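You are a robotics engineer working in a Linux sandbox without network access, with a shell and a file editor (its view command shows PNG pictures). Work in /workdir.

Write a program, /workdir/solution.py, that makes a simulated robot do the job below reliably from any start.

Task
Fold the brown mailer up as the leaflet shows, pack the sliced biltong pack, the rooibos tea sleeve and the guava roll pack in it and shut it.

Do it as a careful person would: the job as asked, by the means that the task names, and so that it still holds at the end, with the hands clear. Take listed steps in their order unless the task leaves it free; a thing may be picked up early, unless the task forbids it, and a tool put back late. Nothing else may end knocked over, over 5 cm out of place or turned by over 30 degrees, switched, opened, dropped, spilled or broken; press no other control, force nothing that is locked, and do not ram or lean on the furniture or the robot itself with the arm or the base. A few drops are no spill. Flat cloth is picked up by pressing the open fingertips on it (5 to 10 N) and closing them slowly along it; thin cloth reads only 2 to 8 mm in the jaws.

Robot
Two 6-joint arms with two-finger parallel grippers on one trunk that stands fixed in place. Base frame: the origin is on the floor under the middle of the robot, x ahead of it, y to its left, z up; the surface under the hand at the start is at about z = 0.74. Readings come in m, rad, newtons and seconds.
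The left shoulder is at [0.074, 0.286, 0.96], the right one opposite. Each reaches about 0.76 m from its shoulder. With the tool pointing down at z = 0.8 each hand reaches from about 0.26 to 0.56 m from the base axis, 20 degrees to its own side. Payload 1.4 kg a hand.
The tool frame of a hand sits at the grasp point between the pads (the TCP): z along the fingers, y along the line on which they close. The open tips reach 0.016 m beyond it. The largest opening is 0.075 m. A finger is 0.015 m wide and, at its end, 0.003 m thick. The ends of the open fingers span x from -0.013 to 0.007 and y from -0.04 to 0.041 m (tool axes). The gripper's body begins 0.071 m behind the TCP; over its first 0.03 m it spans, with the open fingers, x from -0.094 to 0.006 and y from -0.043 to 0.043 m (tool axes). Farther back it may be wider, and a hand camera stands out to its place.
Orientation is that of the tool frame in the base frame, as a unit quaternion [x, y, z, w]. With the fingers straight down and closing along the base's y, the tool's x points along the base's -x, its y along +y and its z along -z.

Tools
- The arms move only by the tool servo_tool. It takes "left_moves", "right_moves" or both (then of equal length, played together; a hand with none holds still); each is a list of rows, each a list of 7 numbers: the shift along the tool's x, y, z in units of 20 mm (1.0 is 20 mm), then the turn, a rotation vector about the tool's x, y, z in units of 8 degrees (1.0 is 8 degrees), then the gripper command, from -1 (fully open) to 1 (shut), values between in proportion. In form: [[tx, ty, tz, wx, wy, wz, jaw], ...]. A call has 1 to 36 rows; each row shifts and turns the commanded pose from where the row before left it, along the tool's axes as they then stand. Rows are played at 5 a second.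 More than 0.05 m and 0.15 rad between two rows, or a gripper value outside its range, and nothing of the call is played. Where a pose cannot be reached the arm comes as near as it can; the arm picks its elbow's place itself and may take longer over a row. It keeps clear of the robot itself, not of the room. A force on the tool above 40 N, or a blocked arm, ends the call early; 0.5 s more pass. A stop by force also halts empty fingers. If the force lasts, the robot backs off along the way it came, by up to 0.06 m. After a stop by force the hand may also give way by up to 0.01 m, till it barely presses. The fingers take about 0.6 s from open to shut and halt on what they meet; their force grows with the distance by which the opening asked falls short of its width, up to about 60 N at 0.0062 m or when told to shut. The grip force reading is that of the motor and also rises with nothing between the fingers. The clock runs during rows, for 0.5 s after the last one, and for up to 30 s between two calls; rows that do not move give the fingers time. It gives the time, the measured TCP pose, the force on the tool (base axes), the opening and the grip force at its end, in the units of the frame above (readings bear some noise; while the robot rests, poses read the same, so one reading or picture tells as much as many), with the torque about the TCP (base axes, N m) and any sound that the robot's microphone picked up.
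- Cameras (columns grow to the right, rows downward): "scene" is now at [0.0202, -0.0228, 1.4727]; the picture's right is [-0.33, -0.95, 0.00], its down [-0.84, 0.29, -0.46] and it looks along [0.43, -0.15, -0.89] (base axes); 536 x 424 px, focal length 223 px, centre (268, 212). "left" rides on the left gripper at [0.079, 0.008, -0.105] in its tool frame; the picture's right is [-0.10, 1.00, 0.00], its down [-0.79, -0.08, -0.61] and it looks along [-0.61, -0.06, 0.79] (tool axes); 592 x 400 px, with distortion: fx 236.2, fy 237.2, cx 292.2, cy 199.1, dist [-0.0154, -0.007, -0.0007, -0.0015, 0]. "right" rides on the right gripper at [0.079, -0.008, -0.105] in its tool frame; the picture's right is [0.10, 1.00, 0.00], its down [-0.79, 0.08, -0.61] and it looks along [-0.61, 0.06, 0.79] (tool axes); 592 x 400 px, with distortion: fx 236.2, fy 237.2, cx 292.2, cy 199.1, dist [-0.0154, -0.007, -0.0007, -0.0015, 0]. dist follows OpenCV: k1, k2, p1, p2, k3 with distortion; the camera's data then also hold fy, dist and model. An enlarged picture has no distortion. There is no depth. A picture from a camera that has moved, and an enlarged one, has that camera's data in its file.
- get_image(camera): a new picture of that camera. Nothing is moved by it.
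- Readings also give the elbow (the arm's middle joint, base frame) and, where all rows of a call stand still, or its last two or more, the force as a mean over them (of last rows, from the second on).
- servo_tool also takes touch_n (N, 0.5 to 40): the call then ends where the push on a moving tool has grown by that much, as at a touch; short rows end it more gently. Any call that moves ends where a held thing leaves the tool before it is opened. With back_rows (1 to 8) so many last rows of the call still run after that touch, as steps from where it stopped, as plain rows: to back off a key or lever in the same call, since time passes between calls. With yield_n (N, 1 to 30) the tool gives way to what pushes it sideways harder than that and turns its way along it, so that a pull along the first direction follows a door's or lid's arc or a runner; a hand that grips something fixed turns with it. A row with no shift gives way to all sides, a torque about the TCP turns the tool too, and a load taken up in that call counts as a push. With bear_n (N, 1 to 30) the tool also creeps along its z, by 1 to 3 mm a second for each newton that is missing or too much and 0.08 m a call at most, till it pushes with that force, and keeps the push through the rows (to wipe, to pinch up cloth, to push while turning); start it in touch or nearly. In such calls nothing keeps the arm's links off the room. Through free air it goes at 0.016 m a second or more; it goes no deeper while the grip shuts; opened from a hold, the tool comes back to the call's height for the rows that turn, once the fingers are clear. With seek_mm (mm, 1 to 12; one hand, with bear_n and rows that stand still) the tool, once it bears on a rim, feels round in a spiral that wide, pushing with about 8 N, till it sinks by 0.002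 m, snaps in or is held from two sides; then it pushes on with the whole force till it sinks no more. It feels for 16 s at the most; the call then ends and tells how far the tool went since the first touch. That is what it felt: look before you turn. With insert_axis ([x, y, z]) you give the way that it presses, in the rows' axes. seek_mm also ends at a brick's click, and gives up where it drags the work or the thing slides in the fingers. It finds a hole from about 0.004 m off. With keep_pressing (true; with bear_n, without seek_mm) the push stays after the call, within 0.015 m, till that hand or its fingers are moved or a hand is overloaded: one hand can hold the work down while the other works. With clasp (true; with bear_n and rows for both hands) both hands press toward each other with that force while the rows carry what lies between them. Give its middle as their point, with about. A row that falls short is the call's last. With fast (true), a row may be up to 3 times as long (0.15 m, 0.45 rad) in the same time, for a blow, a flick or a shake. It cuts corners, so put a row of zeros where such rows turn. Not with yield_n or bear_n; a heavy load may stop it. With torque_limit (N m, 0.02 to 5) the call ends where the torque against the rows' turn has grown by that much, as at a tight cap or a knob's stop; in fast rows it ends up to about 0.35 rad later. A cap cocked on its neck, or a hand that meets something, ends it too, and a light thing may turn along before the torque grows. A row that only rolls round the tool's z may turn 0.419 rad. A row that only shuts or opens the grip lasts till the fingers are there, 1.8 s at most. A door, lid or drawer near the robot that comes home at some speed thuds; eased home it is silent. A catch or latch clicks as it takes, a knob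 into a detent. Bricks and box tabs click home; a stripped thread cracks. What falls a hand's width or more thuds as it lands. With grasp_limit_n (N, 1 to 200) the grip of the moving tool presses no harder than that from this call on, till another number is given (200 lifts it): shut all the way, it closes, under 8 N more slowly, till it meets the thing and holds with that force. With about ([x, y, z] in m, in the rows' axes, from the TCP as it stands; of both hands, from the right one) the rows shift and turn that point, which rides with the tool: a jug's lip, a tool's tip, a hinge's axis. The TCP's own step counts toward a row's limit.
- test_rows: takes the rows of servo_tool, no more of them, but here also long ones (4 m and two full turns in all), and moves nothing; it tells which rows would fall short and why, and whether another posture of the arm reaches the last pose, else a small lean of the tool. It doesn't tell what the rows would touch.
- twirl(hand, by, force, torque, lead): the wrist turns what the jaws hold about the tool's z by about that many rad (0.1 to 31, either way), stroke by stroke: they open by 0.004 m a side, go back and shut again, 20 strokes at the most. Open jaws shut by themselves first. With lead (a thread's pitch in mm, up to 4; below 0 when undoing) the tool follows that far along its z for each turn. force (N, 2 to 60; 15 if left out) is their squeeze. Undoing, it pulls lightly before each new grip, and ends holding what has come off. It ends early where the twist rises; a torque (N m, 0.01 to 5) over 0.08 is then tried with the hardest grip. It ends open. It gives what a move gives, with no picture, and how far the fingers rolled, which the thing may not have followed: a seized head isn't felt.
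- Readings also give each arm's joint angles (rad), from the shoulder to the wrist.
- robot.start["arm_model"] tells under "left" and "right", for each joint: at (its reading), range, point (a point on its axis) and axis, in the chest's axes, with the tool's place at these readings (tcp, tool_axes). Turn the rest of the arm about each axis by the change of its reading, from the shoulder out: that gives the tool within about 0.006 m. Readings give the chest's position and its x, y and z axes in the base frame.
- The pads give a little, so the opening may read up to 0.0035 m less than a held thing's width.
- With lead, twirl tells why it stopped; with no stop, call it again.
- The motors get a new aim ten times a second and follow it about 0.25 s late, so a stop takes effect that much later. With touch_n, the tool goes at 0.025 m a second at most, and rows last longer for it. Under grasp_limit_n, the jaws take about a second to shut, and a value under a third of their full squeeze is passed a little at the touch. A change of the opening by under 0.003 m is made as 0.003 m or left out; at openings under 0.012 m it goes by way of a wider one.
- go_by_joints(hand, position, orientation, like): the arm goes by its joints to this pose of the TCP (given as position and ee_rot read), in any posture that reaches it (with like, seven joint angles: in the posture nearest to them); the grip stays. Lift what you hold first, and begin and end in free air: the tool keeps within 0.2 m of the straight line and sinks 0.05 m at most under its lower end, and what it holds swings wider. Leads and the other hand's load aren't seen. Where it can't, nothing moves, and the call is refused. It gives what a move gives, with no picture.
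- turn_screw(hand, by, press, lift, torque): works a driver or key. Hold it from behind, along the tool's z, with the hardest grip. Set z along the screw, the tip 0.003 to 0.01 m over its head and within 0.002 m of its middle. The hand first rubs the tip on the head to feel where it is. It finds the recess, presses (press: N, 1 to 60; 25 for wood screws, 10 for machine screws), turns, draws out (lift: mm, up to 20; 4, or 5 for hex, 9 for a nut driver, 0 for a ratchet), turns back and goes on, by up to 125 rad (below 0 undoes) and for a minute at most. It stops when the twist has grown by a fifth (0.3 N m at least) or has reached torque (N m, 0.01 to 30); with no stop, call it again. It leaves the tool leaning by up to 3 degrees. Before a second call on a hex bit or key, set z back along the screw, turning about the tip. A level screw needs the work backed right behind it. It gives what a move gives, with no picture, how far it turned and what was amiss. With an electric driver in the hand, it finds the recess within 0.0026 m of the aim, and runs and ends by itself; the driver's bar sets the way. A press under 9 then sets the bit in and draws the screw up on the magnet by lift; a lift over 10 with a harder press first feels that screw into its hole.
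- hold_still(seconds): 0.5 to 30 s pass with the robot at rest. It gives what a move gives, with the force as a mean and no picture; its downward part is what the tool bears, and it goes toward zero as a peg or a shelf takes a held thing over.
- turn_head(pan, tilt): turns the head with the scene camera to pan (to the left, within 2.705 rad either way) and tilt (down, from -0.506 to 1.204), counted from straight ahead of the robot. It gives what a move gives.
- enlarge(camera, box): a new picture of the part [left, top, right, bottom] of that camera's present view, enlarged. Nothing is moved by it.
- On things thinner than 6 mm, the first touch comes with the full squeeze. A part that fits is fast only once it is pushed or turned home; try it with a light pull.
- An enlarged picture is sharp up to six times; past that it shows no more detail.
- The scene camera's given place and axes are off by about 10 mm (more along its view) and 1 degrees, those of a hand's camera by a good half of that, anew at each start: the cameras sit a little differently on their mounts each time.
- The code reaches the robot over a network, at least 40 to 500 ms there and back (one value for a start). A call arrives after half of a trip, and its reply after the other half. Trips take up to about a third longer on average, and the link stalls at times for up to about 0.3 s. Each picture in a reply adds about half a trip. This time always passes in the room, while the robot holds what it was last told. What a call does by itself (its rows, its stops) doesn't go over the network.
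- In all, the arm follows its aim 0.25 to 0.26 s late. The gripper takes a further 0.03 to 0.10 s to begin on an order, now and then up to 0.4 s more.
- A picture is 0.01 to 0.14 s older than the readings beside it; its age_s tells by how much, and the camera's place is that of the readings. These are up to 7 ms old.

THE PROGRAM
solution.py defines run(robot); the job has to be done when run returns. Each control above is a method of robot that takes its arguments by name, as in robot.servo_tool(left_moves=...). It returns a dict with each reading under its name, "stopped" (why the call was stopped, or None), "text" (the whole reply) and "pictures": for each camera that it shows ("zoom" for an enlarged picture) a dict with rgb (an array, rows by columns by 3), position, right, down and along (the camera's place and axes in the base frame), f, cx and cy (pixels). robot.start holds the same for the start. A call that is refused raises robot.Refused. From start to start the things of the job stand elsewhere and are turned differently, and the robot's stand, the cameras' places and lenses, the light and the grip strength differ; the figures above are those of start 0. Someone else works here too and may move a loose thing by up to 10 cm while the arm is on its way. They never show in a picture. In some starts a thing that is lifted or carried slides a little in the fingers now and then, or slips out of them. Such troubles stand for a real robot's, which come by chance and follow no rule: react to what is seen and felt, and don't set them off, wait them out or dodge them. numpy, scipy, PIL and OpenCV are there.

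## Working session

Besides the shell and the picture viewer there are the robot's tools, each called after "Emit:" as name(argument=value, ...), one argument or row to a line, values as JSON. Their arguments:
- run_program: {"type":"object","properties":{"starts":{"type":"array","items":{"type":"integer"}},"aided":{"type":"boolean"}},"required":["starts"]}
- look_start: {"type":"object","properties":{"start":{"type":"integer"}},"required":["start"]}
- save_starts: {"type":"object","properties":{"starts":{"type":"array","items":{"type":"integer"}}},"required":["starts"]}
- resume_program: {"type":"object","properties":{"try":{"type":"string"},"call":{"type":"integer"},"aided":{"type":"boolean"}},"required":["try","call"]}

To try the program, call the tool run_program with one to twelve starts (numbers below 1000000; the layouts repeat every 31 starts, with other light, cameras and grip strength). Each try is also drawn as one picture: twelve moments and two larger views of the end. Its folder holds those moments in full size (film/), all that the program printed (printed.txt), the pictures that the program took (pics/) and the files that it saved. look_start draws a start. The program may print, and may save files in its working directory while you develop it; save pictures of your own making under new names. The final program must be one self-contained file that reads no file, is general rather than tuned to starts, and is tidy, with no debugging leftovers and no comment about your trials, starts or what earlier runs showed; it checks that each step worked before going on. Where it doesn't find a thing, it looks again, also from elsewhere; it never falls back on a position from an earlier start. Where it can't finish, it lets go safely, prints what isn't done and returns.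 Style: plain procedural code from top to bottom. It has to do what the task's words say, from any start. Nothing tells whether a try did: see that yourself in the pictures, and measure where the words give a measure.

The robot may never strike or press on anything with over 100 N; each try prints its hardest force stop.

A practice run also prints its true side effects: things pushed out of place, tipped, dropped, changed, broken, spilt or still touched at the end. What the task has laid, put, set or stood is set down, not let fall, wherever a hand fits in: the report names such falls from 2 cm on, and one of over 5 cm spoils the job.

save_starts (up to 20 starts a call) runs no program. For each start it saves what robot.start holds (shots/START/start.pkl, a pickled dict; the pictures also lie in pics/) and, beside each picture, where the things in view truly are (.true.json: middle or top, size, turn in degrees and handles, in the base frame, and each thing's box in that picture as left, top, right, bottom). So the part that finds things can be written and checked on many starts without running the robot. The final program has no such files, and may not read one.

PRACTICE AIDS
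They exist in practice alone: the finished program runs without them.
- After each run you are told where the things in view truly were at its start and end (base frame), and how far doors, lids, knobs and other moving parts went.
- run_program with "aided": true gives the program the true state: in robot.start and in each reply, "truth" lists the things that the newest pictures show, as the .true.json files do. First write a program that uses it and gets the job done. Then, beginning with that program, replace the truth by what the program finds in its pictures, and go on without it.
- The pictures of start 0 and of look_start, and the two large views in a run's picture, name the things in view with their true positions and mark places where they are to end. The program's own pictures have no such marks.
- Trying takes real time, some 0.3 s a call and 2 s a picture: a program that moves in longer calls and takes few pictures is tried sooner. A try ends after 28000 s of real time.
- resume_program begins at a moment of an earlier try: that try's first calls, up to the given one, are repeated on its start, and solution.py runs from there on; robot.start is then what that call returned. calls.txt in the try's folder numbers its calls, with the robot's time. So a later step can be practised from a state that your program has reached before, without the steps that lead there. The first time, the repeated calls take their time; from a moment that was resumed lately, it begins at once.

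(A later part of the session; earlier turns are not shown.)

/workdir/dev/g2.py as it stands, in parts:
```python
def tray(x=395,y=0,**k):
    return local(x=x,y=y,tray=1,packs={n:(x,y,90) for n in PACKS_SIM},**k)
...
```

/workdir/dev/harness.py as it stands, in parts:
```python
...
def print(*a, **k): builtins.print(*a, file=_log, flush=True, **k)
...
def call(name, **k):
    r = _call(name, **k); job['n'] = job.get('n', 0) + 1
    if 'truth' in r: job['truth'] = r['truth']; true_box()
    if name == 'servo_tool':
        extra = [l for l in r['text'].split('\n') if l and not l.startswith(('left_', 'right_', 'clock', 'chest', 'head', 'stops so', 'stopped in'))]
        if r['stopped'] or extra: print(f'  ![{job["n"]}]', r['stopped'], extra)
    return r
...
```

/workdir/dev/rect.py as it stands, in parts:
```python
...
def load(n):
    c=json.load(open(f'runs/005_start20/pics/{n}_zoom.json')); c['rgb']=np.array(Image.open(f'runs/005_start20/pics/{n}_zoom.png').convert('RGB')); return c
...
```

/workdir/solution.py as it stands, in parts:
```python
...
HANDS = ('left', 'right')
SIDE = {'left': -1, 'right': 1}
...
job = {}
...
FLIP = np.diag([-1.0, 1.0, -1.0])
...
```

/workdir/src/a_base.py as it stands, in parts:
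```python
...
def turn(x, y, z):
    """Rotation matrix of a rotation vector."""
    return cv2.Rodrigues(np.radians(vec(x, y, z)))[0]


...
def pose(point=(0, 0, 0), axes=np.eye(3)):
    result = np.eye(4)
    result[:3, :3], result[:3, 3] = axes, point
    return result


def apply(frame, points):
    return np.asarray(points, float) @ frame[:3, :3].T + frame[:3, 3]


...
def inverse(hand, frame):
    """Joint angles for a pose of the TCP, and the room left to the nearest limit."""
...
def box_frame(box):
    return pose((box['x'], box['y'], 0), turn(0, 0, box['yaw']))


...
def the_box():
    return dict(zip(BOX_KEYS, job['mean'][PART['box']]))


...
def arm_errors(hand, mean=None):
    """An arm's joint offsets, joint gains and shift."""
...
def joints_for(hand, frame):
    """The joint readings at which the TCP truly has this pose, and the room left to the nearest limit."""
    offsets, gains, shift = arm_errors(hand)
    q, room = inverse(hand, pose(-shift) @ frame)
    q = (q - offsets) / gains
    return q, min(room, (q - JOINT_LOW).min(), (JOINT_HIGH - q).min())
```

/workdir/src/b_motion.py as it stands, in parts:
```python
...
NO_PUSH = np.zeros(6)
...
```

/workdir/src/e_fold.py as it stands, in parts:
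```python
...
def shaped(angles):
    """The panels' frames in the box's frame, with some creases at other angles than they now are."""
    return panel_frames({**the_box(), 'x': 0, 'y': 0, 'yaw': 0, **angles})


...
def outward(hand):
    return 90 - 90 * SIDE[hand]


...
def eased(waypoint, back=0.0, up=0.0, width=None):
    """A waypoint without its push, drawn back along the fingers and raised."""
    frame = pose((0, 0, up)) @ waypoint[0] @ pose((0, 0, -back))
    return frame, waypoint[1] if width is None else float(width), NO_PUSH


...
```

```bash
cd /workdir; cat src/e_fold.py
```

```text
# ---------------------------------------------------------------- poses at the box

def shaped(angles):
    """The panels' frames in the box's frame, with some creases at other angles than they now are."""
    return panel_frames({**the_box(), 'x': 0, 'y': 0, 'yaw': 0, **angles})


def at_box(point, lean=(0, 0), width=0.0, finger=0, push=(0, 0, 0), camera=270):
    """A waypoint in the box's frame.  With the usual camera bearing, finger is -1 on the right and 1 on the left."""
    return aim(point, lean, camera, width, finger, push, box_frame(the_box()))


def outward(hand):
    return 90 - 90 * SIDE[hand]


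def inward(hand):
    return 90 + 90 * SIDE[hand]


def eased(waypoint, back=0.0, up=0.0, width=None):
    """A waypoint without its push, drawn back along the fingers and raised."""
    frame = pose((0, 0, up)) @ waypoint[0] @ pose((0, 0, -back))
    return frame, waypoint[1] if width is None else float(width), NO_PUSH


def here(hand):
    return true_pose(hand, job[hand]['q']), job[hand]['width'], NO_PUSH


def reaching(y):
    """How far a hand leans forward to reach so far back on the blank."""
    return np.interp(the_box()['x'] + y, (405, 495, 560), (0, 14, 32))


def holding(hand, x, y, push):
    """Shut fingers pressing the card down."""
    return at_box((x, y, THICK), (-22 * SIDE[hand], np.interp(the_box()['x'] + y, (440, 500, 560), (2, 8, 22))), push=push)


def go_to(targets, height=60):
    """Take hands up from where they are and across to points above their targets."""
    def above(waypoint):
        return eased(waypoint, up=max(0, height - apply(waypoint[0], (0, 0, 16))[2]))
    move({hand: [here(hand), above(here(hand)), above(target)] for hand, target in targets.items()}, 250, by_joints=True)


def grip(hand, ready, squeeze=200, depth=55, height=100):
    """Come along the fingers to a pose and shut them hard."""
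    go_to({hand: eased(ready, depth)}, height)
    move({hand: [eased(ready, depth), ready, eased(ready, width=0)]}, 100, grasp_limit_n=squeeze)
    T('pinched', [hand])


def let_go(hand, width=36, depth=55):
    move({hand: [eased(here(hand), width=width)] * 2 + [eased(here(hand), depth, width=width)]}, 100)


# ---------------------------------------------------------------- starting the creases

def pad_on_edge(hand, crease, panel, point, angle, gap, push):
    """The pad of the open hand's outer finger at the end of a panel; the push is along the panel, off it and down."""
    s = SIDE[hand]
    frame = shaped({crease: angle})[panel]
    tip = apply(frame, (s * (point[0] + gap), point[1], -THICK / 2))
    force = -s * push[0] * frame[:3, 0] + push[1] * frame[:3, 2] - vec(0, 0, push[2])
    return at_box(tip, (-9 * s, reaching(point[1])), 45, -s, force)


def lift_edge(hand, crease, panel, point, resists, press, top):
    """Raise a flat panel by the friction of a pad pressed against its end, far enough to leave a gap under it."""
    s, other = SIDE[hand], OTHER[hand]

    def pad(angle, gap, *push):
        return pad_on_edge(hand, crease, panel, point, angle, gap, push or (0, 0, 0))
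    held = holding(other, -45 * s, point[1], (s * press / 2, 0, -12))
    go_to({other: held, hand: pad(0, 8)}, 90)
    move({other: [eased(held, up=8), eased(held, up=2), held],
          hand: [eased(pad(0, 9), up=12), eased(pad(0, 9), up=5), pad(0, 9, 0, 0, 6)]}, 100)
    T('down', HANDS)
    felt_top(hand, 0, -s); felt_top(other, THICK)
    move({hand: [pad(0, -2, press, 0, 3), pad(0, -2, press, 0, 0)]}, 40)
    T('pressed', [hand])
    move({hand: [pad(angle, -2, press, resists * min(1, angle / 10), 0) for angle in np.linspace(0, top, 7)[1:]]}, 40)
    T('lifted', [hand])
    move({hand: [pad(top, 0), pad(0.8 * top, 18)]}, 80)


def felt_top(hand, height, finger=0):
    """Update the belief from a fingertip that rests on something of known height."""
    def tip(mean):
        return apply(true_pose(hand, read_joints(hand), mean), (0, finger * read_width(hand) / 2, 16))[2]
    mean, spread = job['mean'], job['spread']
    slopes = np.array([(tip(mean + 0.01 * e) - tip(mean)) * 100 for e in np.eye(len(mean))])
    print('   felt', hand, round(tip(mean) - height, 1), 'sd', round(np.sqrt(slopes @ spread @ slopes), 1))
    spread = spread + np.diag(np.isin(np.arange(len(mean)), PART[hand].start + 8) * 2.0 ** 2)
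    gain = spread @ slopes / (slopes @ spread @ slopes + 1)
    job['mean'] = mean + gain * (height - tip(mean))
    job['spread'] = spread - np.outer(gain, slopes @ spread)


def behind_edge(hand, panel, point, angles, gap=0.0, force=0.0):
    """Shut fingertips under the end of a raised panel or, once that is steep, against its outer face."""
    s = SIDE[hand]
    frame = shaped(angles)[panel]
    slope = 90 + np.degrees(np.arctan2(-frame[0, 0], s * frame[2, 0]))
    steep = max(slope, 55)
    tip = (apply(frame, (s * point[0], point[1], -THICK / 2))
           - np.interp(slope, (15, 90), (9, 15)) * vec(s * cos(steep), 0, sin(steep))
           + (3 + gap) * vec(s * sin(steep), 0, -cos(steep)))
    tip[2] = max(tip[2], 2.5)
    lean = np.interp(slope, (20, 90, 170), (32, 20, 10))
    forward_lean = max(reaching(point[1]), np.interp(slope, (20, 60), (0, 22)) if the_box()['back'] > 45 else 0)
    return at_box(tip, (-s * lean, forward_lean), push=force * (frame[:3, 2] - vec(s * max(0, cos(slope)), 0, 0)))


def crease_back_ear(hand):
    """Lay a back ear over onto its wall, so that it stands up when let go."""
    ear = hand + ' back ear'
    lift_edge(hand, ear, ear, (157, 90), 1.5, 4.6, 54)
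    T('let go'); use_truth()
    start = the_box()[ear]

    def behind(angle, gap=0.0, force=0.0):
        return behind_edge(hand, ear, (157, 90), {ear: angle}, gap, force)
    ready = behind(start, 12)
    move({hand: [eased(ready, 15), eased(ready, 5)]}, 100)
    move({hand: [ready] + [behind(angle, 0, min(2, (angle - start) / 10)) for angle in np.linspace(start, 178, 10)]
          + [behind(178, 0, 3)]}, 70)
    move({hand: [behind(angle) for angle in (165, 135, 105)] + [eased(behind(85, 10), up=25)]}, 150)
    expect({ear: 90}, 8)
    T(ear); use_truth()


def start_side(hand):
    lift_edge(hand, hand + ' top', hand + ' inner', (253.6, 0), 1.9, 5.5, 56)
    T('side'); use_truth()


# ---------------------------------------------------------------- the front wall

def on_back_ear(hand, angle, slant, width=0.0, moment=0.0, down=0.0):
    """A firm grip on a back ear with the wall at some angle; the fingers lean by that angle less the slant."""
    lean = angle - slant
    spot = apply(shaped({'back': angle})['back'], (SIDE[hand] * 100, 61.5 + 38, 29))
    frame, width, push = at_box(spot + 12 * vec(0, sin(lean), -cos(lean)), (0, lean), width, push=(0, 0, -down))
    push[3:] = box_frame(the_box())[:3, 0] * (moment + down * (spot[1] - 61.5) / 1000)
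    return frame, width, push


def turn_back_wall(hand, slant, end, down=(0, 0)):
    start = the_box()['back']
    move({hand: [on_back_ear(hand, start + (end - start) * part, slant, 0, min(0.3, part), np.interp(part, (0, 1), down))
                 for part in np.linspace(0, 1, 6)[1:]]}, 60)
    expect({'back': end}, 2); T('turned', HANDS); SH(-70)


def behind_front(angle, gap=0.0, force=0.0):
    """The right hand's shut fingertips under the front wall's edge or, once that is steep, against its outer face."""
    frame = shaped({'front': angle})['front']
    steep = max(angle, 58)
    tip = (apply(frame, (25, -133, -THICK / 2)) - np.interp(angle, (15, 90), (11, 15)) * vec(0, -cos(steep), sin(steep))
           + (3 + gap) * vec(0, -sin(steep), -cos(steep)))
    return at_box(tip, (-22, np.interp(angle, (30, 90, 170), (30, 10, 0))), camera=outward('right'),
                  push=force * (frame[:3, 2] + vec(0, max(0, cos(angle)), 0)))


def crease_front_wall():
    """Press the front wall down over the floor and keep it there a while, so that it stands up when let go."""
    held = at_box((0, 25, THICK), (-20, 25), push=(0, 0, -14))
    go_to({'right': held}, 100)
    move({'right': [eased(held, up=15), eased(held, up=2), held]}, 100)
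    grip('left', on_back_ear('left', 0, -8, 36))
    turn_back_wall('left', -8, 46)
    move({'left': [on_back_ear('left', 20, -8)] * 2, 'right': [held, eased(held, 60)]}, 80); T('back', HANDS)
    expect({'x': FX, 'y': FY, 'yaw': -90, 'back': 20}, 3)
    move({'left': [on_back_ear('left', 20, -8)]}, 80); T('carried', ['left']); SH(-20)
    let_go('left'); T('rest'); SH(-20)
    def under(y, force=0.0):
        return at_box((25, y, 5), (-22, np.interp(y, (-140, -113), (22, 32))), camera=outward('right'), push=(0, force, 0))
    held = holding('left', -25, -15, (0, -2, -14))
    go_to({'right': under(-140), 'left': held}, 90)
    move({'right': [eased(under(-140), up=15), under(-140), under(-113)]}, 100); T('under', ['right']); SH(-20)
    move({'left': [eased(holding('left', -25, -10, (0, 0, 0)), up=32), eased(held, up=2), held],
          'right': [under(-113), under(-113, 2), under(-113, 3)]}, 60); T('held', HANDS); SH(-20)
    move({'right': [behind_front(angle, 0, 4) for angle in np.linspace(35, 85, 5)] + [behind_front(60), behind_front(35, 5)]}, 70); T('stage 1', HANDS); SH(-20)
    use_truth()
    held = holding('left', -25, 42, (0, -2, -14))
    move({'left': [eased(here('left'), up=10), eased(held, up=10), held]}, 100)
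    move({'right': [behind_front(angle, 0, min(4.3, (angle - 40) / 10)) for angle in np.linspace(40, 150, 9)]
          + [behind_front(152, 0, 8), at_box((25, -13, 31), (-22, 0), push=(0, 4, -20), camera=outward('right'))]}, 60); T('stage 2', HANDS); SH(-20)
    for _ in range(HOLD):
        call('hold_still', seconds=30); T('hold')
    move({'right': [behind_front(angle) for angle in (150, 130, 105)] + [eased(behind_front(80, 10), up=25)]}, 120); T('front'); SH(-20)
    use_truth()
FX, FY, HOLD = 455, 30, 2


def on_front_wall(hand, angle, width=0.0, down=0.0):
    """A firm grip on the front wall."""
    s = SIDE[hand]
    return at_box((s * 45, -61.5 - 34 * cos(angle), 34 * sin(angle)), (-32 * s, 90 - angle), width,
                  push=(0, 0, -down), camera=outward(hand))


def round_front_ear(hand, angle, gap=0.0, force=0.0):
    """The open hand's far finger on the outer face of a front ear."""
    s, ear = SIDE[hand], hand + ' front ear'
    frame = shaped({ear: angle})[ear]
    tip = apply(frame, (s * 142, -85, -THICK / 2 - gap - np.interp(angle, (0, 90, 170), (8, 4, 0))))
    return at_box(tip, (-32 * s, 0), 70, s, force * frame[:3, 2], inward(hand))


def take_front_wall(hand):
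    grip(hand, on_front_wall(hand, the_box()['front'], 36), depth=60)
    move({hand: [on_front_wall(hand, 91, down=12)]}, 60)
    expect({'front': 90}, 2)


def crease_front_ear(hand):
    """While the other hand holds the front wall, swing its ear round and pinch the two together."""
    s, ear = SIDE[hand], hand + ' front ear'
    start = the_box()[ear]
    ready = round_front_ear(hand, start, 18)
    go_to({hand: ready}, 100)
    move({hand: [eased(ready, up=70), ready]}, 100)
    move({hand: [round_front_ear(hand, angle, 0, 1.7) for angle in np.linspace(start, 165, 10)]}, 70); T('swept', HANDS); SH(-90, 50)
    move({hand: [round_front_ear(hand, angle, 4) for angle in (145, 125, 100, 75)]
          + [eased(round_front_ear(hand, 70, 8), up=70)]}, 120)
    expect({ear: 90}, 8); T(ear); use_truth()


def fold_front_ears():
    take_front_wall('right')
    move({'left': [eased(here('left'), 90)]}, 150)
    crease_front_ear('left')
    take_front_wall('left')
    let_go('right', depth=70); use_truth()
    crease_front_ear('right')
    expect({'x': NX, 'y': NY, 'yaw': -90}, 3)
    move({'right': [own_side('right', 380, 230, 130)]}, 250, by_joints=True)
    move({'left': [on_front_wall('left', 91), on_front_wall('left', 91), on_front_wall('left', 91, down=8)]}, 100); T('carried'); use_truth()
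NX, NY = 350, 0


# ---------------------------------------------------------------- the back wall and the sides

def raise_back_wall():
    """Turn the back wall upright hand over hand by its ears; the left hand is left holding it and the box."""
    start = the_box()['back']
    grip('right', on_back_ear('right', start, start, 36))
    turn_back_wall('right', start, 49, (0, 6)); use_truth()
    let_go('left', depth=70); T('left off'); use_truth()
    grip('left', on_back_ear('left', the_box()['back'], 53, 36))
    let_go('right')
    turn_back_wall('left', 53, 90, (6, 3))
    carry_back()
def carry_back():
    expect({'x': 395, 'y': 0, 'yaw': -90}, 3)
    move({'right': [own_side('right', 330, 230, 130)]}, 250, by_joints=True)
    move({'left': [on_back_ear('left', 90, 53, 0, 0.2), on_back_ear('left', 90, 53, 0, 0.2), on_back_ear('left', 90, 53, 0, 0.3, 12)]}, 80)


def on_side(hand, outer, bend, width=0.0, force=0.0):
    """The leading finger on the outer face of a side's inner wall, with the side raised and its end bent over."""
    s = SIDE[hand]
    frame = shaped({hand + ' outer': outer, hand + ' top': bend * 0.65, hand + ' inner': bend * 0.35})[hand + ' inner']
    tip = apply(frame, (s * 230, -4, -THICK / 2 - np.interp(outer + bend, (70, 100, 180), (7, 4, 0))))
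    lean = np.interp(outer + bend, (70, 130, 180, 240), (28, 18, 10, 0))
    return at_box(tip, (-s * lean, 22), width, s, force * frame[:3, 2])


def astride(hand, height, width, down=0):
    """One finger on either face of a rolled side; low down, the palm bears on the side's top."""
    return at_box((SIDE[hand] * 99.7, 2, height), (0, 29), width, push=(0, 0, -down))


def roll(hand):
    s = SIDE[hand]
    outer, top, inner = (f'{hand} {name}' for name in ('outer', 'top', 'inner'))
    start = the_box()

    def behind(angle, gap=0.0, force=0.0):
        return behind_edge(hand, inner, (253.6 - 3 * force, 0), {outer: angle, top: start[top] + 14 * force,
                                                                 inner: start[inner] + 8 * force}, gap, force)
    ready = behind(start[outer], 12)
    go_to({hand: eased(ready, 15)}, 100)
    move({hand: [eased(ready, 15), eased(ready, 5)]}, 100)
    way = [ready, behind(start[outer]), behind(start[outer] + 1, 0, 0.6)]
    way += [behind(start[outer] + angle, 0, 1.2) for angle in (6, 14, 22)]
    way += [on_side(hand, angle, 42, width, 1.2) for angle, width in ((36, 16), (50, 36), (64, 56), (78, 70))]
    move({hand: way}, 70); T('raised', [hand])
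    way = [on_side(hand, 90, 42, 70, 1.8)]
    way += [on_side(hand, 90, bend, width, 2.8) for bend, width in
            ((52, 70), (70, 70), (90, 68), (110, 66), (130, 52), (145, 42), (158, 38))]
    move({hand: way + [at_box((s * 93, 2, 13), (0, 29), 38)]}, 70); T('rolled', HANDS)
    move({hand: [astride(hand, 13, 0)] * 7}, 60, grasp_limit_n=50); T('squeezed', [hand])
    for attempt in range(3):
        move({hand: [astride(hand, 13, 14)] * 4}, 60); T('eased', [hand])
        move({hand: [astride(hand, 13, 0)] * 7}, 60, grasp_limit_n=14); T('light', [hand]); print(job['reply'][hand + '_gripper_force'])
        move({hand: [astride(hand, 6, 0, 8), astride(hand, 6, 0, 20), astride(hand, 6, 0, 20)]}, 30); T('slid', [hand])
        if job['clicks']:
            break
    move({hand: [astride(hand, 8, 0, 8)]}, 60)
    expect({outer: 90, top: 83, inner: 97}, 1)


def fold_sides():
    roll('right')
    let_go('left'); T('left off', HANDS); checkpoint(); use_truth()
    roll('left'); checkpoint()
    move({hand: [astride(hand, 12, 0), astride(hand, 12, 24), astride(hand, 12, 24)] for hand in HANDS}, 60)

    def on_top(hand, height, width=0, down=0):
        return at_box((SIDE[hand] * 97.5, -12, height), (0, 20), width, push=(0, 0, -down))
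    move({hand: [on_top(hand, 95, 24), on_top(hand, 92), on_top(hand, 92), on_top(hand, 78), on_top(hand, 76, 0, 17)]
          for hand in HANDS}, 80, grasp_limit_n=200); T('tops', HANDS)
    move({hand: [on_top(hand, 78), on_top(hand, 110)] for hand in HANDS}, 100); T('free', HANDS)
```

```bash
cd /workdir; cat src/g_lid.py src/d_setup.py; cat dev/h6.py dev/h5.py dev/L.py dev/g2.py
```

```text
# ---------------------------------------------------------------- the lid

def on_flap(hand, lid, flap, width=0.0, down=0.0):
    """A firm grip on the end of the tuck flap, the hand lying in the flap's plane; down pushes along the lid."""
    s = SIDE[hand]
    frames = shaped({'lid': lid, 'flap': flap})
    axes = frames['flap'][:3, :3] @ turn(-90, 0, 0) @ turn(0, 45 * s, 0) @ turn(0, 0, outward(hand) + 180) @ FLIP
    tool = pose(apply(frames['flap'], (s * 30, 295, 0)), axes) @ pose((0, 0, -16))
    box = box_frame(the_box())
    return box @ tool, float(width), np.r_[-down * box[:3, :3] @ frames['lid'][:3, 1], 0, 0, 0]


def twisting(waypoint, moment, shear=(0, 0, 0)):
    """A waypoint that also pushes with a moment about the box's X and a force in the box's axes."""
    axes = box_frame(the_box())[:3, :3]
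    return waypoint[0], waypoint[1], waypoint[2] + np.r_[axes @ vec(*shear), axes[:, 0] * moment]


def round_wing(hand, angle, gap=0.0, force=0.0):
    """Shut fingertips on the outer face of a lid's wing."""
    s, wing = SIDE[hand], hand + ' wing'
    frame = shaped({wing: angle})[wing]
    tip = apply(frame, (s * 140, 207, -THICK / 2 - gap - np.interp(angle, (0, 90, 170), (8, 7, 3))))
    return at_box(tip, (-32 * s, np.interp(angle, (0, 90), (5, 26))), push=force * frame[:3, 2], camera=outward(hand))


def beside_lid(hand):
    return at_box((SIDE[hand] * 190, -50, 220), (-40 * SIDE[hand], 10), 40, camera=outward(hand))


def take_flap(hand):
    box = the_box()
    ready = on_flap(hand, box['lid'], box['flap'], 40)
    move({hand: [beside_lid(hand), eased(ready, 60)]}, 250, by_joints=True)
    move({hand: [ready, eased(ready, width=0)]}, 100, grasp_limit_n=200); T('pinched', [hand])
    move({hand: [on_flap(hand, 0, 0, down=8)]}, 60)
    expect({'lid': 0, 'flap': 0}, 2)


def crease_wing(hand):
    """While the other hand holds the lid, swing a wing round onto it, so that it stands square when let go."""
    wing = hand + ' wing'
    start = the_box()[wing]
    ready = round_wing(hand, start, 16)
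    move({hand: [eased(beside_lid(hand), width=0), eased(ready, 70)]}, 250, by_joints=True)
    move({hand: [eased(ready, 70), ready]}, 100); SH(-60, 30, (0, 40, 170), 520)
    move({hand: [round_wing(hand, angle, 0, 2.8) for angle in np.linspace(start, 175, 11)] + [round_wing(hand, 180, 0, 4)]}, 70); T('swept', HANDS); SH(-90, 30, (0, 40, 170), 520)
    if WHOLD: call('hold_still', seconds=WHOLD)
    move({hand: [round_wing(hand, angle, 4) for angle in (145, 125, 100, 75)] + [eased(round_wing(hand, 70, 8), 70)]}, 120)
    expect({wing: 90}, 8); T(wing); use_truth()


def fold_wings():
    take_flap('right'); T('flap held', HANDS)
    crease_wing('left')
    take_flap('left'); T('flap held', HANDS); SH(-90, 30, (0, 40, 170), 520)
    let_go('right', 40, 60)
    crease_wing('right')


def bend_flap():
    """With the flap in the left hand, bend it forward, then bring the lid half way down."""
    def held(lid, flap, down, moment, shear):
        return twisting(on_flap('left', lid, flap, 0, down), moment, shear * vec(0, cos(lid), sin(lid)))
    weight = at_box((100, -42, 76), (-35, 0), push=(0, 0, -12), camera=outward('right'))
    move({'right': [eased(weight, 90)]}, 250, by_joints=True)
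    move({'right': [eased(weight, up=20), eased(weight, up=3), weight]}, 80); T('weight', HANDS)
    move({'left': [held(-10, 15, 6, 0.15, 2.5), held(-20, 45, 6, 0.15, 3.5), held(-25, 75, 6, 0.15, 3.8), held(-27, 106, 6, 0.15, 3.8)]}, 60)
    T('bent', ['left']); SH(-170, 15, (0, 0, 150), 520)
    move({'left': [held(-14, 80, 6, 0.1, 1.5), held(0, 56, 6, 0, -0.5)]}, 100)
    move({'right': [eased(weight, up=15), eased(weight, 90)]}, 100)
    move({'left': [held(15, 48, 6, 0, -2), held(28, 40, 6, 0, -2.4), held(38, 32, 4, -0.1, -3)]}, 60)
    T('forward', ['left']); SH(-170, 15, (0, 0, 150), 520)
    move({'left': [held(20, 52, 3, 0, 0), on_flap('left', 20, 52, 40), on_flap('left', 20, 52, 40)]}, 80)
    move({'left': [eased(here('left'), 50)]}, 100); T('off', ['left'])
    expect({'lid': 20, 'flap': 52}, 5); use_truth()


def on_lid(lid, lever, force=0.0):
    """The open right hand's rear fingertip on the lid's outer face."""
    frame = shaped({'lid': lid})['lid']
    tip = apply(frame, (-35, 134.4 + lever, -THICK / 2))
    return twisting(aim((0, 0, 0), (-32, 0), outward('right'), 75, -1,
                        frame=box_frame(the_box()) @ pose(tip, turn(14, 0, 0))), 0, force * frame[:3, 2])


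def over_corner(lid, flap, lever, push=(0, 0, 0)):
    """The right hand astride the crease between lid and flap, one fingertip on the flap and one on the lid."""
    frames = shaped({'lid': lid, 'flap': flap})
    reach = min(62, np.sqrt(72 ** 2 - (lever * sin(flap)) ** 2) - lever * cos(flap))
    front = apply(frames['flap'], (-35, 253.7 + lever, -THICK / 2))
    span = apply(frames['lid'], (-35, 253.7 - reach, -THICK / 2)) - front
    lean = max(-5, np.degrees(np.arctan2(span[2], span[1])))
    return twisting(aim((0, 0, 0), (-32, 0), outward('right'), np.linalg.norm(span), 1,
                        frame=box_frame(the_box()) @ pose(front, turn(lean, 0, 0))), 0, push)


def behind_box(gap=0.0, force=0.0):
    """The left hand's shut fingertips as a stop behind the box."""
    return at_box((-38, 61.5 + THICK / 2 + 4 + gap, 45), (52, -16), push=(0, -force, 0), camera=outward('left'))


def tuck_flap():
    """Bend the flap in behind the front wall while the lid comes down, and press the lid home."""
    box = the_box()
    ready = over_corner(box['lid'], box['flap'], 55)
    move({'left': [beside_lid('left'), at_box((-170, 85, 80), (48, -5), camera=outward('left'))], 'right': [beside_lid('right'), eased(ready, up=30)]}, 250, by_joints=True); T('over', HANDS)
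    move({'right': [eased(ready, up=8), over_corner(28, 64, 55, (0, 0.5, -1.5)), over_corner(36, 76, 53, (0, 1.5, -1.5))]}, 50); T('half', HANDS); SH(-170, 15, (0, 0, 150), 520)
    move({'left': [eased(behind_box(12), 30), behind_box()]}, 100); T('stop', HANDS); SH(-170, 15, (0, 0, 150), 520)
    move({'right': [over_corner(42, 96, 50, (0, 3, -2)), over_corner(46, 114, 46, (0, 3.5, -3))], 'left': [behind_box(0, 1), behind_box(0, 1.5)]}, 30); T('pushed', HANDS); SH(-170, 15, (0, 0, 150), 520)
    move({'right': [over_corner(56, 114, 45, (0, 3.5, -4))]}, 30); T('edge', HANDS)
    move({'right': [over_corner(66, 112, 42, (0, 3, -6)), over_corner(71, 108, 36, (0, 2, -6))]}, 30); T('in', HANDS); SH(-170, 15, (0, 0, 150), 520)
    move({'left': [behind_box(0, 0), behind_box(10)], 'right': [on_lid(76, 62, 5), on_lid(80, 75, 3)]}, 40); T('opened', HANDS)
    move({'right': [on_lid(85, 88, 2), on_lid(90, 95, 3), on_lid(90, 95, 10)]}, 60); T('shut', HANDS); SH(-170, 15, (0, 0, 150), 520)
    move({'right': [eased(on_lid(90, 95), up=60)], 'left': [behind_box(20)]}, 60); T('free', HANDS); SH(-170, 15, (0, 0, 150), 520)
WHOLD = 0


# ---------------------------------------------------------------- getting ready

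def own_side(hand, x, y, z, lean_x=0, lean_in=0, camera=180, width=0):
    """A waypoint in the room, given as for the left hand and mirrored for the right one."""
    s = -SIDE[hand]
    return aim((x, s * y, z), (lean_x, -s * lean_in), s * camera, width)


def wake_up():
    """Send both arms to a known pose beside the work and turn the head to the table."""
    for hand in HANDS:
        frame = own_side(hand, 330, 330, 190)[0]
        call('go_by_joints', hand=hand, position=((frame[:3, 3] + (0, 0, TABLE_HEIGHT)) / 1000).tolist(),
             orientation=Rotation.from_matrix(frame[:3, :3]).as_quat().tolist(),
             like=job['reply'][hand + '_joint angles'])
        take_over(hand)
        q = inverse(hand, frame)[0]
        job[hand].update(sent=frame, q=q, aim=q)
    call('turn_head', pan=0.0, tilt=1.1)


def calibrate():
    """Look at the flat blank from many postures to learn where the hands truly are."""
    views = []
    for posture in ((330, 140, 120, 0, 0, 180), (400, 120, 90, 0, 25, 90), (450, 130, 100, 25, 15, 130),
                    (330, 100, 70, 0, 45, 180), (430, 150, 90, -10, 10, 60), (390, 110, 60, 35, 15, 170)):
        move({hand: [own_side(hand, *posture)] for hand in HANDS}, 250, by_joints=True)
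        for hand in HANDS:
            views.append(photo(hand))
            observe(views[-1])
    return views
def show(tag, hand='right'):
    r=job['reply']; print(tag, r['clock'], 'read-sent', change_of(job[hand]['sent'], read_pose(hand)), 'q', read_joints(hand), 'raw', np.degrees(r[hand+'_joint angles']), [l for l in r['text'].split('\n') if not l.startswith(('left','right_','chest','head','clock'))])
def run(robot):
    begin(robot); use_truth()
    hand='right'; box = the_box()
    ready = on_flap(hand, box['lid'], box['flap'], 40)
    move({hand: [beside_lid(hand)]}, 250, by_joints=True); show('beside')
    move({hand: [eased(ready, 60)]}, 250, by_joints=True); show('eased')
    call('hold_still', seconds=1); show('hold')
    call('servo_tool', right_moves=[[0,0,0,0,0,0,0]]*2); show('zero')
    for b in (45,30,15,0):
        move({hand: [eased(ready, b)]}, 100); show(b)
    call('hold_still', seconds=1); show('hold')
    move({hand: [eased(ready, 30)]}, 100); show(30)
    move({hand: [beside_lid(hand)]}, 250, by_joints=True); show('beside')
def run(robot):
    begin(robot); use_truth()
    carry_back(); T('carried', HANDS); use_truth()
    fold_sides()
    move({h: [own_side(h, 300, 230, 160)] for h in HANDS}, 200); T('away')
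    zoom((0,0,80),60)
    checkpoint()
    move({'left': [own_side('left', 300, 260, 100, camera=180)]}, 200)
    p0=read_pose('left'); print(p0[:3,3])
    r=call('servo_tool', left_moves=[[1,0,0,0,0,0,1]]*9); print(read_pose('left')[:3,3], r['clock'])
    r=call('servo_tool', left_moves=[[-1,0,0,0,0,0,1]]*1); print(read_pose('left')[:3,3], r['clock'])
    r=call('servo_tool', left_moves=[[-1,0,0,0,0,0,1]]*8); print(read_pose('left')[:3,3], r['clock'])
import sys
exec(open('/workdir/dev/env2.py').read()); exec(open('/workdir/dev/sim.py').read())
for _f in sys.argv[1].split(','): exec(open(f'/workdir/dev/{_f}.py').read())
exec(sys.argv[2])
if 's' in globals() and hasattr(s,'save'): s.save()
def tray(x=395,y=0,**k):
    return local(x=x,y=y,tray=1,packs={n:(x,y,90) for n in PACKS_SIM},**k)
def lid_state(x=405,**k):
    s=local(x=x,y=0,tray=1,packs={n:(x,0,90) for n in PACKS_SIM} if k.pop('full',1) else {},sets={'left wing':93,'right wing':93},**k); take_flap('left'); return s
```

```bash
cd /workdir; cat src/c_vision.py
```

```text
# ---------------------------------------------------------------- seeing

def camera_axes(picture):
    u, _, v = np.linalg.svd(np.c_[picture['right'], picture['down'], picture['along']])
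    return u @ v


def mount(hand):
    """The pose that a hand's camera is said to have in the tool's frame."""
    s = -SIDE[hand]
    axes = camera_axes({'right': (-0.099 * s, 0.995, 0.0), 'down': (-0.785, -0.078 * s, -0.614),
                        'along': (-0.611, -0.061 * s, 0.789)})
    return pose((79, 8 * s, -105), axes)


def camera_pose(view, mean):
    if view['source'] == 'scene':
        return nudged(view['given'], mean[PART['scene']])
    hand = view['source']
    return true_pose(hand, view['q'], mean) @ nudged(mount(hand), mean[PART[hand]][9:15])


def make_view(source, picture):
    """A picture without distortion, with its colour maps and what is needed to place its camera."""
    rgb = np.ascontiguousarray(picture['rgb'])
    lens = np.array([[picture['f'], 0, picture['cx'] - 0.5],
                     [0, picture.get('fy', picture['f']), picture['cy'] - 0.5], [0, 0, 1]])
    if 'dist' in picture:
        rgb = cv2.undistort(rgb, lens, np.array(picture['dist'], float))
    smooth = cv2.GaussianBlur(rgb.astype(np.float32), (0, 0), 0.8)
    log = np.log(smooth + 6)
    view = {'source': source, 'rgb': rgb, 'lens': lens, 'light': smooth.mean(2),
            'warm': log[..., 0] - log[..., 2], 'green': 2 * log[..., 1] - log[..., 0] - log[..., 2],
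            'red over blue': smooth[..., 0] - smooth[..., 2],
            'given': pose(room_point(picture['position']), camera_axes(picture))}
    if source != 'scene':
        view['q'] = read_joints(source)
    view['edges'] = card_edges(view)
    return view


def photo(source):
    return make_view(source, call('get_image', camera=source)['pictures'][source])


def project(view, camera, points):
    local = (points - camera[:3, 3]) @ camera[:3, :3] @ view['lens'].T
    return local[..., :2] / np.maximum(local[..., 2:], 1), local[..., 2]


def sample(image, pixels):
    pixels = pixels.astype(np.float32)
    return cv2.remap(image, pixels[:, :1], pixels[:, 1:], cv2.INTER_LINEAR, borderMode=cv2.BORDER_REPLICATE)[:, 0]


def card_edges(view):
    """Pixels where brown card borders on the blue table, and the outward normal at each."""
    warm, green, light = view['warm'], view['green'], view['light']
    du, dv = (cv2.Sobel(view['red over blue'], cv2.CV_32F, *order) / 8 for order in ((1, 0), (0, 1)))
    slope = np.hypot(du, dv)
    v, u = (index[:32000] + 3 for index in np.nonzero(((slope > 3) & (warm > -0.25))[3:-3, 3:-3]))
    if not len(u):
        return np.zeros((0, 2)), np.zeros((0, 2))
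    pixels = np.c_[u, v].astype(float)
    normals = -np.c_[du[v, u], dv[v, u]] / slope[v, u][:, None]
    before, here, after = sample(slope, pixels - normals), slope[v, u], sample(slope, pixels + normals)
    keep = (here >= before) & (here > after)
    pixels += normals * np.clip((before - after) / (2 * np.minimum(before - 2 * here + after, -1e-3)),
                                -0.5, 0.5)[:, None]
    for distance in (2.5, 4.5):
        inside = pixels - distance * normals
        keep &= (sample(warm, inside) > 0.12) & (sample(green, inside) > -0.04) & (sample(light, inside) > 30)
    keep &= np.min([sample(warm, pixels + distance * normals) for distance in (2, 3.5, 5, 7)], 0) < -0.12
    return pixels[keep], normals[keep]


def rim_of(outlines, step=2.5):
    """Points along closed outlines, and the direction at each."""
    points, directions = [], []
    for outline in outlines:
        for a, b in zip(outline, outline[1:] + outline[:1]):
            a, b = vec(*a, 0), vec(*b, 0)
            n = int(round(np.linalg.norm(b - a) / step))
            points += [a + (b - a) * (k + 0.5) / n for k in range(n)]
            directions += [unit(b - a) for _ in range(n)]
    return np.array(points), np.array(directions)


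RIMS = {name: rim_of([panel[3]] + (SLOTS if name == 'floor' else [])) for name, panel in PANELS.items()}


def paint(mask, view, camera, corners, value):
    """Fill the picture of a flat shape, cut off where it passes behind the camera."""
    depths = (corners - camera[:3, 3]) @ camera[:3, 2] - 10
    kept = []
    for a, b, near, far in zip(corners, np.roll(corners, -1, 0), depths, np.roll(depths, -1)):
        if near > 0:
            kept.append(a)
        if near * far < 0:
            kept.append(a + (b - a) * near / (near - far))
    if len(kept) > 2:
        pixels = project(view, camera, np.array(kept))[0]
        cv2.fillPoly(mask, [np.round(pixels * 16).astype(np.int32)], value, shift=4)


def silhouette(view, camera, box):
    """Points of the box's outline in a view: their panels, places, pixels and outward normals."""
    mask = np.zeros(view['light'].shape, np.uint8)
    panels, points, ahead = [], [], []
    for index, (name, frame) in enumerate(panel_frames(box).items()):
        face = THICK / 2 * np.sign((camera[:3, 3] - frame[:3, 3]) @ frame[:3, 2])
        for outline, value in [(PANELS[name][3], 1)] + [(slot, 0) for slot in SLOTS if name == 'floor']:
            paint(mask, view, camera, apply(frame, [(x, y, face) for x, y in outline]), value)
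        rim, directions = RIMS[name]
        panels.append(np.full(len(rim), index))
        points.append(apply(frame, rim + (0, 0, face)))
        ahead.append(apply(frame, rim + directions + (0, 0, face)))
    panels, points = np.concatenate(panels), np.vstack(points)
    pixels, depths = project(view, camera, points)
    along = project(view, camera, np.vstack(ahead))[0] - pixels
    normals = np.c_[along[:, 1], -along[:, 0]] / (np.linalg.norm(along, axis=1)[:, None] + 1e-9)
    one, other = (sample(mask.astype(np.float32), pixels + s * 1.8 * normals) for s in (1, -1))
    normals[one > other] *= -1
    keep = (abs(one - other) > 0.5) & (depths > 20) & (pixels > -40).all(1) & (pixels < vec(*mask.shape[::-1]) + 40).all(1)
    return panels[keep], points[keep], pixels[keep], normals[keep]


def carried_by():
    """Which creases each panel turns with."""
    table = np.zeros((len(PANELS), len(CREASES)))
    for row, name in enumerate(PANELS):
        while name != 'floor':
            table[row, CREASES.index(name)] = 1
            name = PANELS[name][0]
    return table


CARRIED_BY = carried_by()


def pixel_slopes(view, camera, box, panels, points, normals):
    """How far outline points move along their normals for a unit change of the camera and of the box."""
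    here = project(view, camera, points)[0]
    pull = np.array([((project(view, camera, points + 0.01 * e)[0] - here) * normals).sum(1) * 100
                     for e in np.eye(3)]).T
    frames = panel_frames(box)
    columns = [-pull, -np.radians(np.cross(points - camera[:3, 3], pull)), pull[:, :2],
               np.radians(np.cross(points - frames['floor'][:3, 3], pull))[:, 2]]
    for index, name in enumerate(CREASES):
        _, point, axis, _ = PANELS[name]
        lever = np.cross(points - apply(frames[name], (*point, 0)), pull)
        columns.append(np.radians(lever @ frames[name][:3, :3] @ vec(*axis, 0)) * CARRIED_BY[panels, index])
    return np.column_stack(columns)


def changed(camera, box, change):
    return nudged(camera, change[:6]), {key: box[key] + value for key, value in zip(BOX_KEYS, change[6:])}


def match_outline(view, camera, box, spread, change, scale):
    """Refine a change of camera and box till the box's outline lies on the picture's edges."""
    edges, edge_normals = view['edges']
    prior = np.linalg.inv(spread)
    weight, hits = prior, 0
    for scale in np.maximum(scale * 0.72 ** np.arange(int(np.log(scale) / 0.33) + 4), 1):
        state = changed(camera, box, change)
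        panels, points, pixels, normals = silhouette(view, *state)
        if min(len(pixels), len(edges)) < 10:
            break
        distances, nearest = cKDTree(np.c_[pixels, normals * (2 * scale + 4)]).query(
            np.c_[edges, edge_normals * (2 * scale + 4)])
        close = distances < 3 * scale + 4
        nearest = nearest[close]
        misses = ((pixels[nearest] - edges[close]) * normals[nearest]).sum(1)
        slopes = pixel_slopes(view, *state, panels[nearest], points[nearest], normals[nearest])
        trust = 1 / (1 + (misses / scale) ** 2) ** 2 / (3 * scale) ** 2
        weight = slopes.T @ (slopes * trust[:, None]) + prior
        change = change - np.linalg.solve(weight, slopes.T @ (trust * misses) + prior @ change)
        hits = int((abs(misses) < 1.5).sum())
    return change, np.linalg.inv(weight), hits


def best_guess(view, camera, box, spread):
    """Of many likely changes of camera and box, the one whose outline lies nearest to the picture's edges."""
    edges, edge_normals = view['edges']
    panels, points, pixels, normals = (part[::2] for part in silhouette(view, camera, box))
    if min(len(pixels), len(edges)) < 10:
        return np.zeros(len(spread)), 1
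    height, width = view['light'].shape
    nearness = np.empty((8, height + 2, width + 2), np.float32)
    for k in range(8):
        free = np.ones((height, width), np.uint8)
        u, v = np.round(edges[edge_normals @ vec(cos(45 * k), sin(45 * k)) > 0.8]).astype(int).T
        free[v, u] = 0
        nearness[k] = np.pad(np.exp(-cv2.distanceTransform(free, cv2.DIST_L2, 3) ** 2 / 72), 1)
    sectors = np.round(np.degrees(np.arctan2(normals[:, 1], normals[:, 0])) / 45).astype(int) % 8
    draws = np.random.default_rng(0).normal(size=(4000, len(spread))) * np.linspace(0, 1.5, 4000)[:, None] ** 0.3
    tries = draws @ np.linalg.cholesky(spread).T
    du, dv = (tries @ pixel_slopes(view, camera, box, panels, points, np.tile(e, (len(points), 1))).T
              for e in np.eye(2))
    u = np.clip(np.round(pixels[:, 0] + du), -1, width).astype(int) + 1
    v = np.clip(np.round(pixels[:, 1] + dv), -1, height).astype(int) + 1
    scores = nearness[sectors, v, u].sum(1)
    return tries[scores.argmax()], float(np.clip(np.median(np.hypot(du, dv)), 3, 12))


def observe(view, least=0.4):
    """Update the belief from a view of the box; tells whether the box's outline was found in it."""
    mean, spread = job['mean'], job['spread']
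    camera, box = camera_pose(view, mean), the_box()
    link = np.zeros((25, len(mean)))
    link[6:, PART['box']] = np.eye(19)
    for i in range(len(mean))[PART[view['source']]]:
        link[:6, i] = change_of(camera, camera_pose(view, mean + 0.01 * np.eye(len(mean))[i])) * 100
    jitter = 0.1 if view['source'] == 'scene' else 1.0
    doubt = link @ spread @ link.T + np.diag(np.r_[jitter * vec(0.8, 0.8, 0.8, 0.25, 0.25, 0.25), [0.01] * 19] ** 2)
    guess, scale = best_guess(view, camera, box, doubt)
    change, after, hits = max((match_outline(view, camera, box, doubt, start, scale) for start in (0 * guess, guess)),
                              key=lambda result: result[2] - result[0] @ np.linalg.solve(doubt, result[0]))
    view['fit'] = changed(camera, box, change) + (hits, change, np.sqrt(np.diag(doubt)))
    if hits < max(40, least * len(view['edges'][0])):
        return False
    gain = spread @ link.T @ np.linalg.inv(doubt)
    job['mean'] = mean + gain @ change
    job['spread'] = spread - gain @ (doubt - after) @ gain.T
    return True
```

```bash
cd /workdir; sed -i "s/'stops so', 'stopped in'))\]/'stops so', 'stopped in')) and 'joints allow' not in l]/" dev/harness.py; grep -n "joints allow" dev/harness.py | cut -c1-80
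cat > /tmp/k.py <<'E'
def flap_pose(hand, lid, flap, side, X, Y):
    s = SIDE[hand]
    frames = shaped({'lid': lid, 'flap': flap})
    axes = frames['flap'][:3, :3] @ turn(-90, 0, 0) @ turn(0, side * s, 0) @ turn(0, 0, outward(hand) + 180) @ FLIP
    tool = pose(apply(frames['flap'], (s * X, Y, 0)), axes) @ pose((0, 0, -16))
    return box_frame(the_box()) @ tool, 0., NO_PUSH
for x in (375,395):
  s=tray(x=x)
  for side,X,Y in ((45,30,295),(55,40,292),(65,45,290),(75,50,290),(85,50,290)):
    print(x,side,X,Y,[ (l,f,inverse('left',flap_pose('left',l,f,side,X,Y)[0])[0].round().astype(int).tolist()) for l,f in ((0,0),(-10,15),(-27,106),(38,32))], 'eased',inverse('left',eased(flap_pose('left',0,0,side,X,Y),55)[0])[0].round())
E
python dev/L.py g2 "exec(open('/tmp/k.py').read())"; cat log.txt 2>/dev/null | head -0; cat dev/env2.py
```

```text
29:        extra = [l for l in r['text'].split('\n') if l and not l.startswith((
375 45 30 295 [(0, 0, [-25, 25, 77, 55, -40, -57]), (-10, 15, [-24, 25, 79, 50, -38, -58]), (-27, 106, [-36, 23, 149, -74, -9, -83]), (38, 32, [-57, 2, 167, -65, 9, -73])] eased [-20.  24.  70.  67. -42. -63.]
375 55 40 292 [(0, 0, [-20, 22, 88, 44, -50, -58]), (-10, 15, [-20, 22, 89, 40, -49, -59]), (-27, 106, [-28, 24, 149, -77, -27, -84]), (38, 32, [-45, 4, 171, -74, -11, -76])] eased [-14.  20.  82.  59. -53. -67.]
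375 65 45 290 [(0, 0, [-16, 20, 98, 32, -61, -56]), (-10, 15, [-16, 21, 97, 28, -60, -58]), (-27, 106, [-21, 27, 147, -77, -44, -85]), (38, 32, [-34, 10, 172, -82, -32, -77])] eased [ -9.  19.  91.  51. -64. -70.]
375 75 50 290 [(0, 0, [-13, 19, 107, 15, -70, -49]), (-10, 15, [-12, 20, 105, 12, -70, -52]), (-27, 106, [-16, 31, 142, -77, -60, -84]), (38, 32, [-25, 17, 169, -89, -51, -77])] eased [ -5.  20.  98.  44. -74. -72.]
375 85 50 290 [(0, 0, [-11, 20, 119, -25, -78, -24]), (-10, 15, [-11, 23, 116, -24, -78, -29]), (-27, 106, [-12, 35, 136, -78, -73, -82]), (38, 32, [-19, 26, 164, -96, -66, -74])] eased [ -3.  21. 108.  23. -84. -62.]
395 45 30 295 [(0, 0, [-23, 30, 70, 58, -40, -58]), (-10, 15, [-23, 30, 72, 53, -39, -60]), (-27, 106, [-34, 25, 145, -72, -11, -84]), (38, 32, [-52, 4, 164, -65, 5, -74])] eased [-19.  29.  62.  71. -42. -65.]
395 55 40 292 [(0, 0, [-19, 26, 82, 47, -51, -59]), (-10, 15, [-19, 26, 82, 43, -49, -61]), (-27, 106, [-26, 26, 145, -74, -29, -84]), (38, 32, [-41, 6, 168, -73, -15, -77])] eased [-13.  25.  75.  62. -53. -68.]
395 65 45 290 [(0, 0, [-15, 24, 91, 35, -61, -57]), (-10, 15, [-15, 25, 91, 31, -60, -59]), (-27, 106, [-20, 29, 142, -74, -45, -85]), (38, 32, [-31, 12, 168, -80, -35, -78])] eased [ -8.  24.  85.  54. -64. -71.]
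395 75 50 290 [(0, 0, [-12, 23, 101, 18, -71, -50]), (-10, 15, [-12, 25, 99, 16, -70, -53]), (-27, 106, [-15, 33, 137, -74, -61, -84]), (38, 32, [-23, 18, 165, -85, -53, -77])] eased [ -5.  25.  92.  47. -74. -73.]
395 85 50 290 [(0, 0, [-10, 24, 114, -21, -79, -26]), (-10, 15, [-10, 26, 111, -21, -78, -30]), (-27, 106, [-11, 37, 131, -75, -74, -82]), (38, 32, [-17, 26, 160, -92, -68, -74])] eased [ -3.  25. 102.  26. -84. -63.]
import os,glob,json
_d=os.getcwd(); os.chdir('/tmp')
for _f in sorted(glob.glob('/workdir/src/[a-y]_*.py'))+['/workdir/dev/harness.py']: exec(compile(open(_f).read(),_f,'exec'))
os.chdir(_d); print=builtins.print
from PIL import Image
def load_view(d):
    v=d['view']; K=v['lens']; r=job.get('reply')
    pic={'rgb':v['rgb'],'f':K[0,0],'fy':K[1,1],'cx':K[0,2]+.5,'cy':K[1,2]+.5,'position':(0,0,0),'right':(1,0,0),'down':(0,1,0),'along':(0,0,1)}
    w=make_view('scene',pic); w.update(v); return w
```

```bash
cd /workdir; cat > /tmp/k.py <<'E'
import pickle
def flap_pose(hand, lid, flap, side, X, Y):
    s = SIDE[hand]
    frames = shaped({'lid': lid, 'flap': flap})
    axes = frames['flap'][:3, :3] @ turn(-90, 0, 0) @ turn(0, side * s, 0) @ turn(0, 0, outward(hand) + 180) @ FLIP
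    tool = pose(apply(frames['flap'], (s * X, Y, 0)), axes) @ pose((0, 0, -16))
    return box_frame(the_box()) @ tool, 0., NO_PUSH
job.update(pickle.load(open('/workdir/runs/056_start29/state120.pkl','rb')) if os.path.exists('/workdir/runs/056_start29/state120.pkl') else pickle.load(open(glob.glob('/workdir/runs/056_start29/**/state120.pkl',recursive=True)[0],'rb')))
print({k:round(v) for k,v in the_box().items()}); print(job['tbox'])
for h in HANDS:
  print(h, arm_errors(h))
  for side,X,Y in ((45,30,295),(55,40,292),(62,45,290),(70,50,290)):
    print(side,X,Y,[ (l,f,joints_for(h,flap_pose(h,l,f,side,X,Y)[0])[0].round().astype(int).tolist()) for l,f in ((0,0),(-10,15),(-27,106),(38,32))], 'eased',joints_for(h,eased(flap_pose(h,0,0,side,X,Y),55)[0])[0].round())
E
python dev/L.py g2 "exec(open('/tmp/k.py').read())"; ls runs/056_start29
```

```text
{'x': 398, 'y': 1, 'yaw': -93, 'front': 91, 'back': 89, 'lid': -5, 'flap': 0, 'left outer': 90, 'left top': 83, 'left inner': 97, 'left front ear': 84, 'left back ear': 86, 'left wing': 0, 'right outer': 90, 'right top': 80, 'right inner': 100, 'right front ear': 90, 'right back ear': 90, 'right wing': -1}
{'x': 398.0, 'y': -1.0, 'yaw': -92.0, 'front': 90.0, 'back': 88.9, 'lid': -1.2, 'flap': 0.0, 'left outer': 89.6, 'left top': 93.5, 'left inner': 85.9, 'left front ear': 89.6, 'left back ear': 89.6, 'left wing': 0.0, 'right outer': 89.6, 'right top': 93.1, 'right inner': 86.4, 'right front ear': 89.6, 'right back ear': 89.6, 'right wing': -0.7}
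left (array([ 0.8, -0.1,  2. ,  0.1, -2.9, -2.1]), array([1., 1., 1., 1., 1., 1.]), array([5.1, 0.3, 0.8]))
45 30 295 [(0, 0, [-24, 35, 62, 64, -39, -60]), (-10, 15, [-24, 34, 64, 59, -38, -61]), (-27, 106, [-34, 25, 143, -70, -13, -82]), (38, 32, [-50, 2, 164, -62, 2, -73])] eased [-19.  35.  52.  78. -41. -66.]
55 40 292 [(0, 0, [-20, 31, 74, 54, -50, -61]), (-10, 15, [-19, 31, 74, 49, -49, -62]), (-27, 106, [-26, 27, 142, -72, -30, -82]), (38, 32, [-39, 5, 166, -69, -19, -75])] eased [-14.  31.  65.  70. -51. -70.]
62 45 290 [(0, 0, [-17, 29, 80, 47, -57, -61]), (-10, 15, [-17, 30, 81, 43, -56, -62]), (-27, 106, [-21, 29, 140, -72, -42, -83]), (38, 32, [-31, 9, 166, -74, -33, -76])] eased [-10.  30.  72.  66. -59. -73.]
70 50 290 [(0, 0, [-14, 28, 87, 38, -65, -59]), (-10, 15, [-14, 29, 87, 34, -65, -60]), (-27, 106, [-17, 32, 136, -72, -54, -83]), (38, 32, [-24, 14, 164, -78, -48, -76])] eased [ -7.  31.  78.  63. -67. -77.]
right (array([ 0.1, -0.3,  2. , -8.6, -0.8, -0.2]), array([1., 1., 1., 1., 1., 1.]), array([-34.3,   0.5,   3.2]))
45 30 295 [(0, 0, [21, 41, 53, 74, 42, 58]), (-10, 15, [21, 40, 55, 68, 40, 59]), (-27, 106, [32, 29, 136, -59, 12, 83]), (38, 32, [47, 9, 157, -53, -2, 74])] eased [17. 42. 42. 87. 43. 64.]
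55 40 292 [(0, 0, [17, 35, 68, 60, 52, 58]), (-10, 15, [17, 35, 69, 56, 51, 59]), (-27, 106, [24, 30, 136, -61, 30, 84]), (38, 32, [38, 11, 160, -61, 18, 76])] eased [12. 35. 61. 75. 54. 66.]
62 45 290 [(0, 0, [15, 33, 77, 51, 59, 57]), (-10, 15, [14, 34, 76, 47, 58, 58]), (-27, 106, [20, 32, 135, -62, 41, 84]), (38, 32, [31, 14, 160, -65, 31, 77])] eased [ 8. 32. 70. 67. 62. 68.]
70 50 290 [(0, 0, [12, 31, 85, 38, 67, 53]), (-10, 15, [12, 32, 84, 35, 66, 55]), (-27, 106, [15, 35, 132, -62, 54, 84]), (38, 32, [24, 18, 159, -70, 45, 77])] eased [ 5. 31. 78. 59. 70. 68.]
calls.txt
film
film.png
log.txt
pics
printed.txt
solution.py
state106.pkl
state115.pkl
state120.pkl
```

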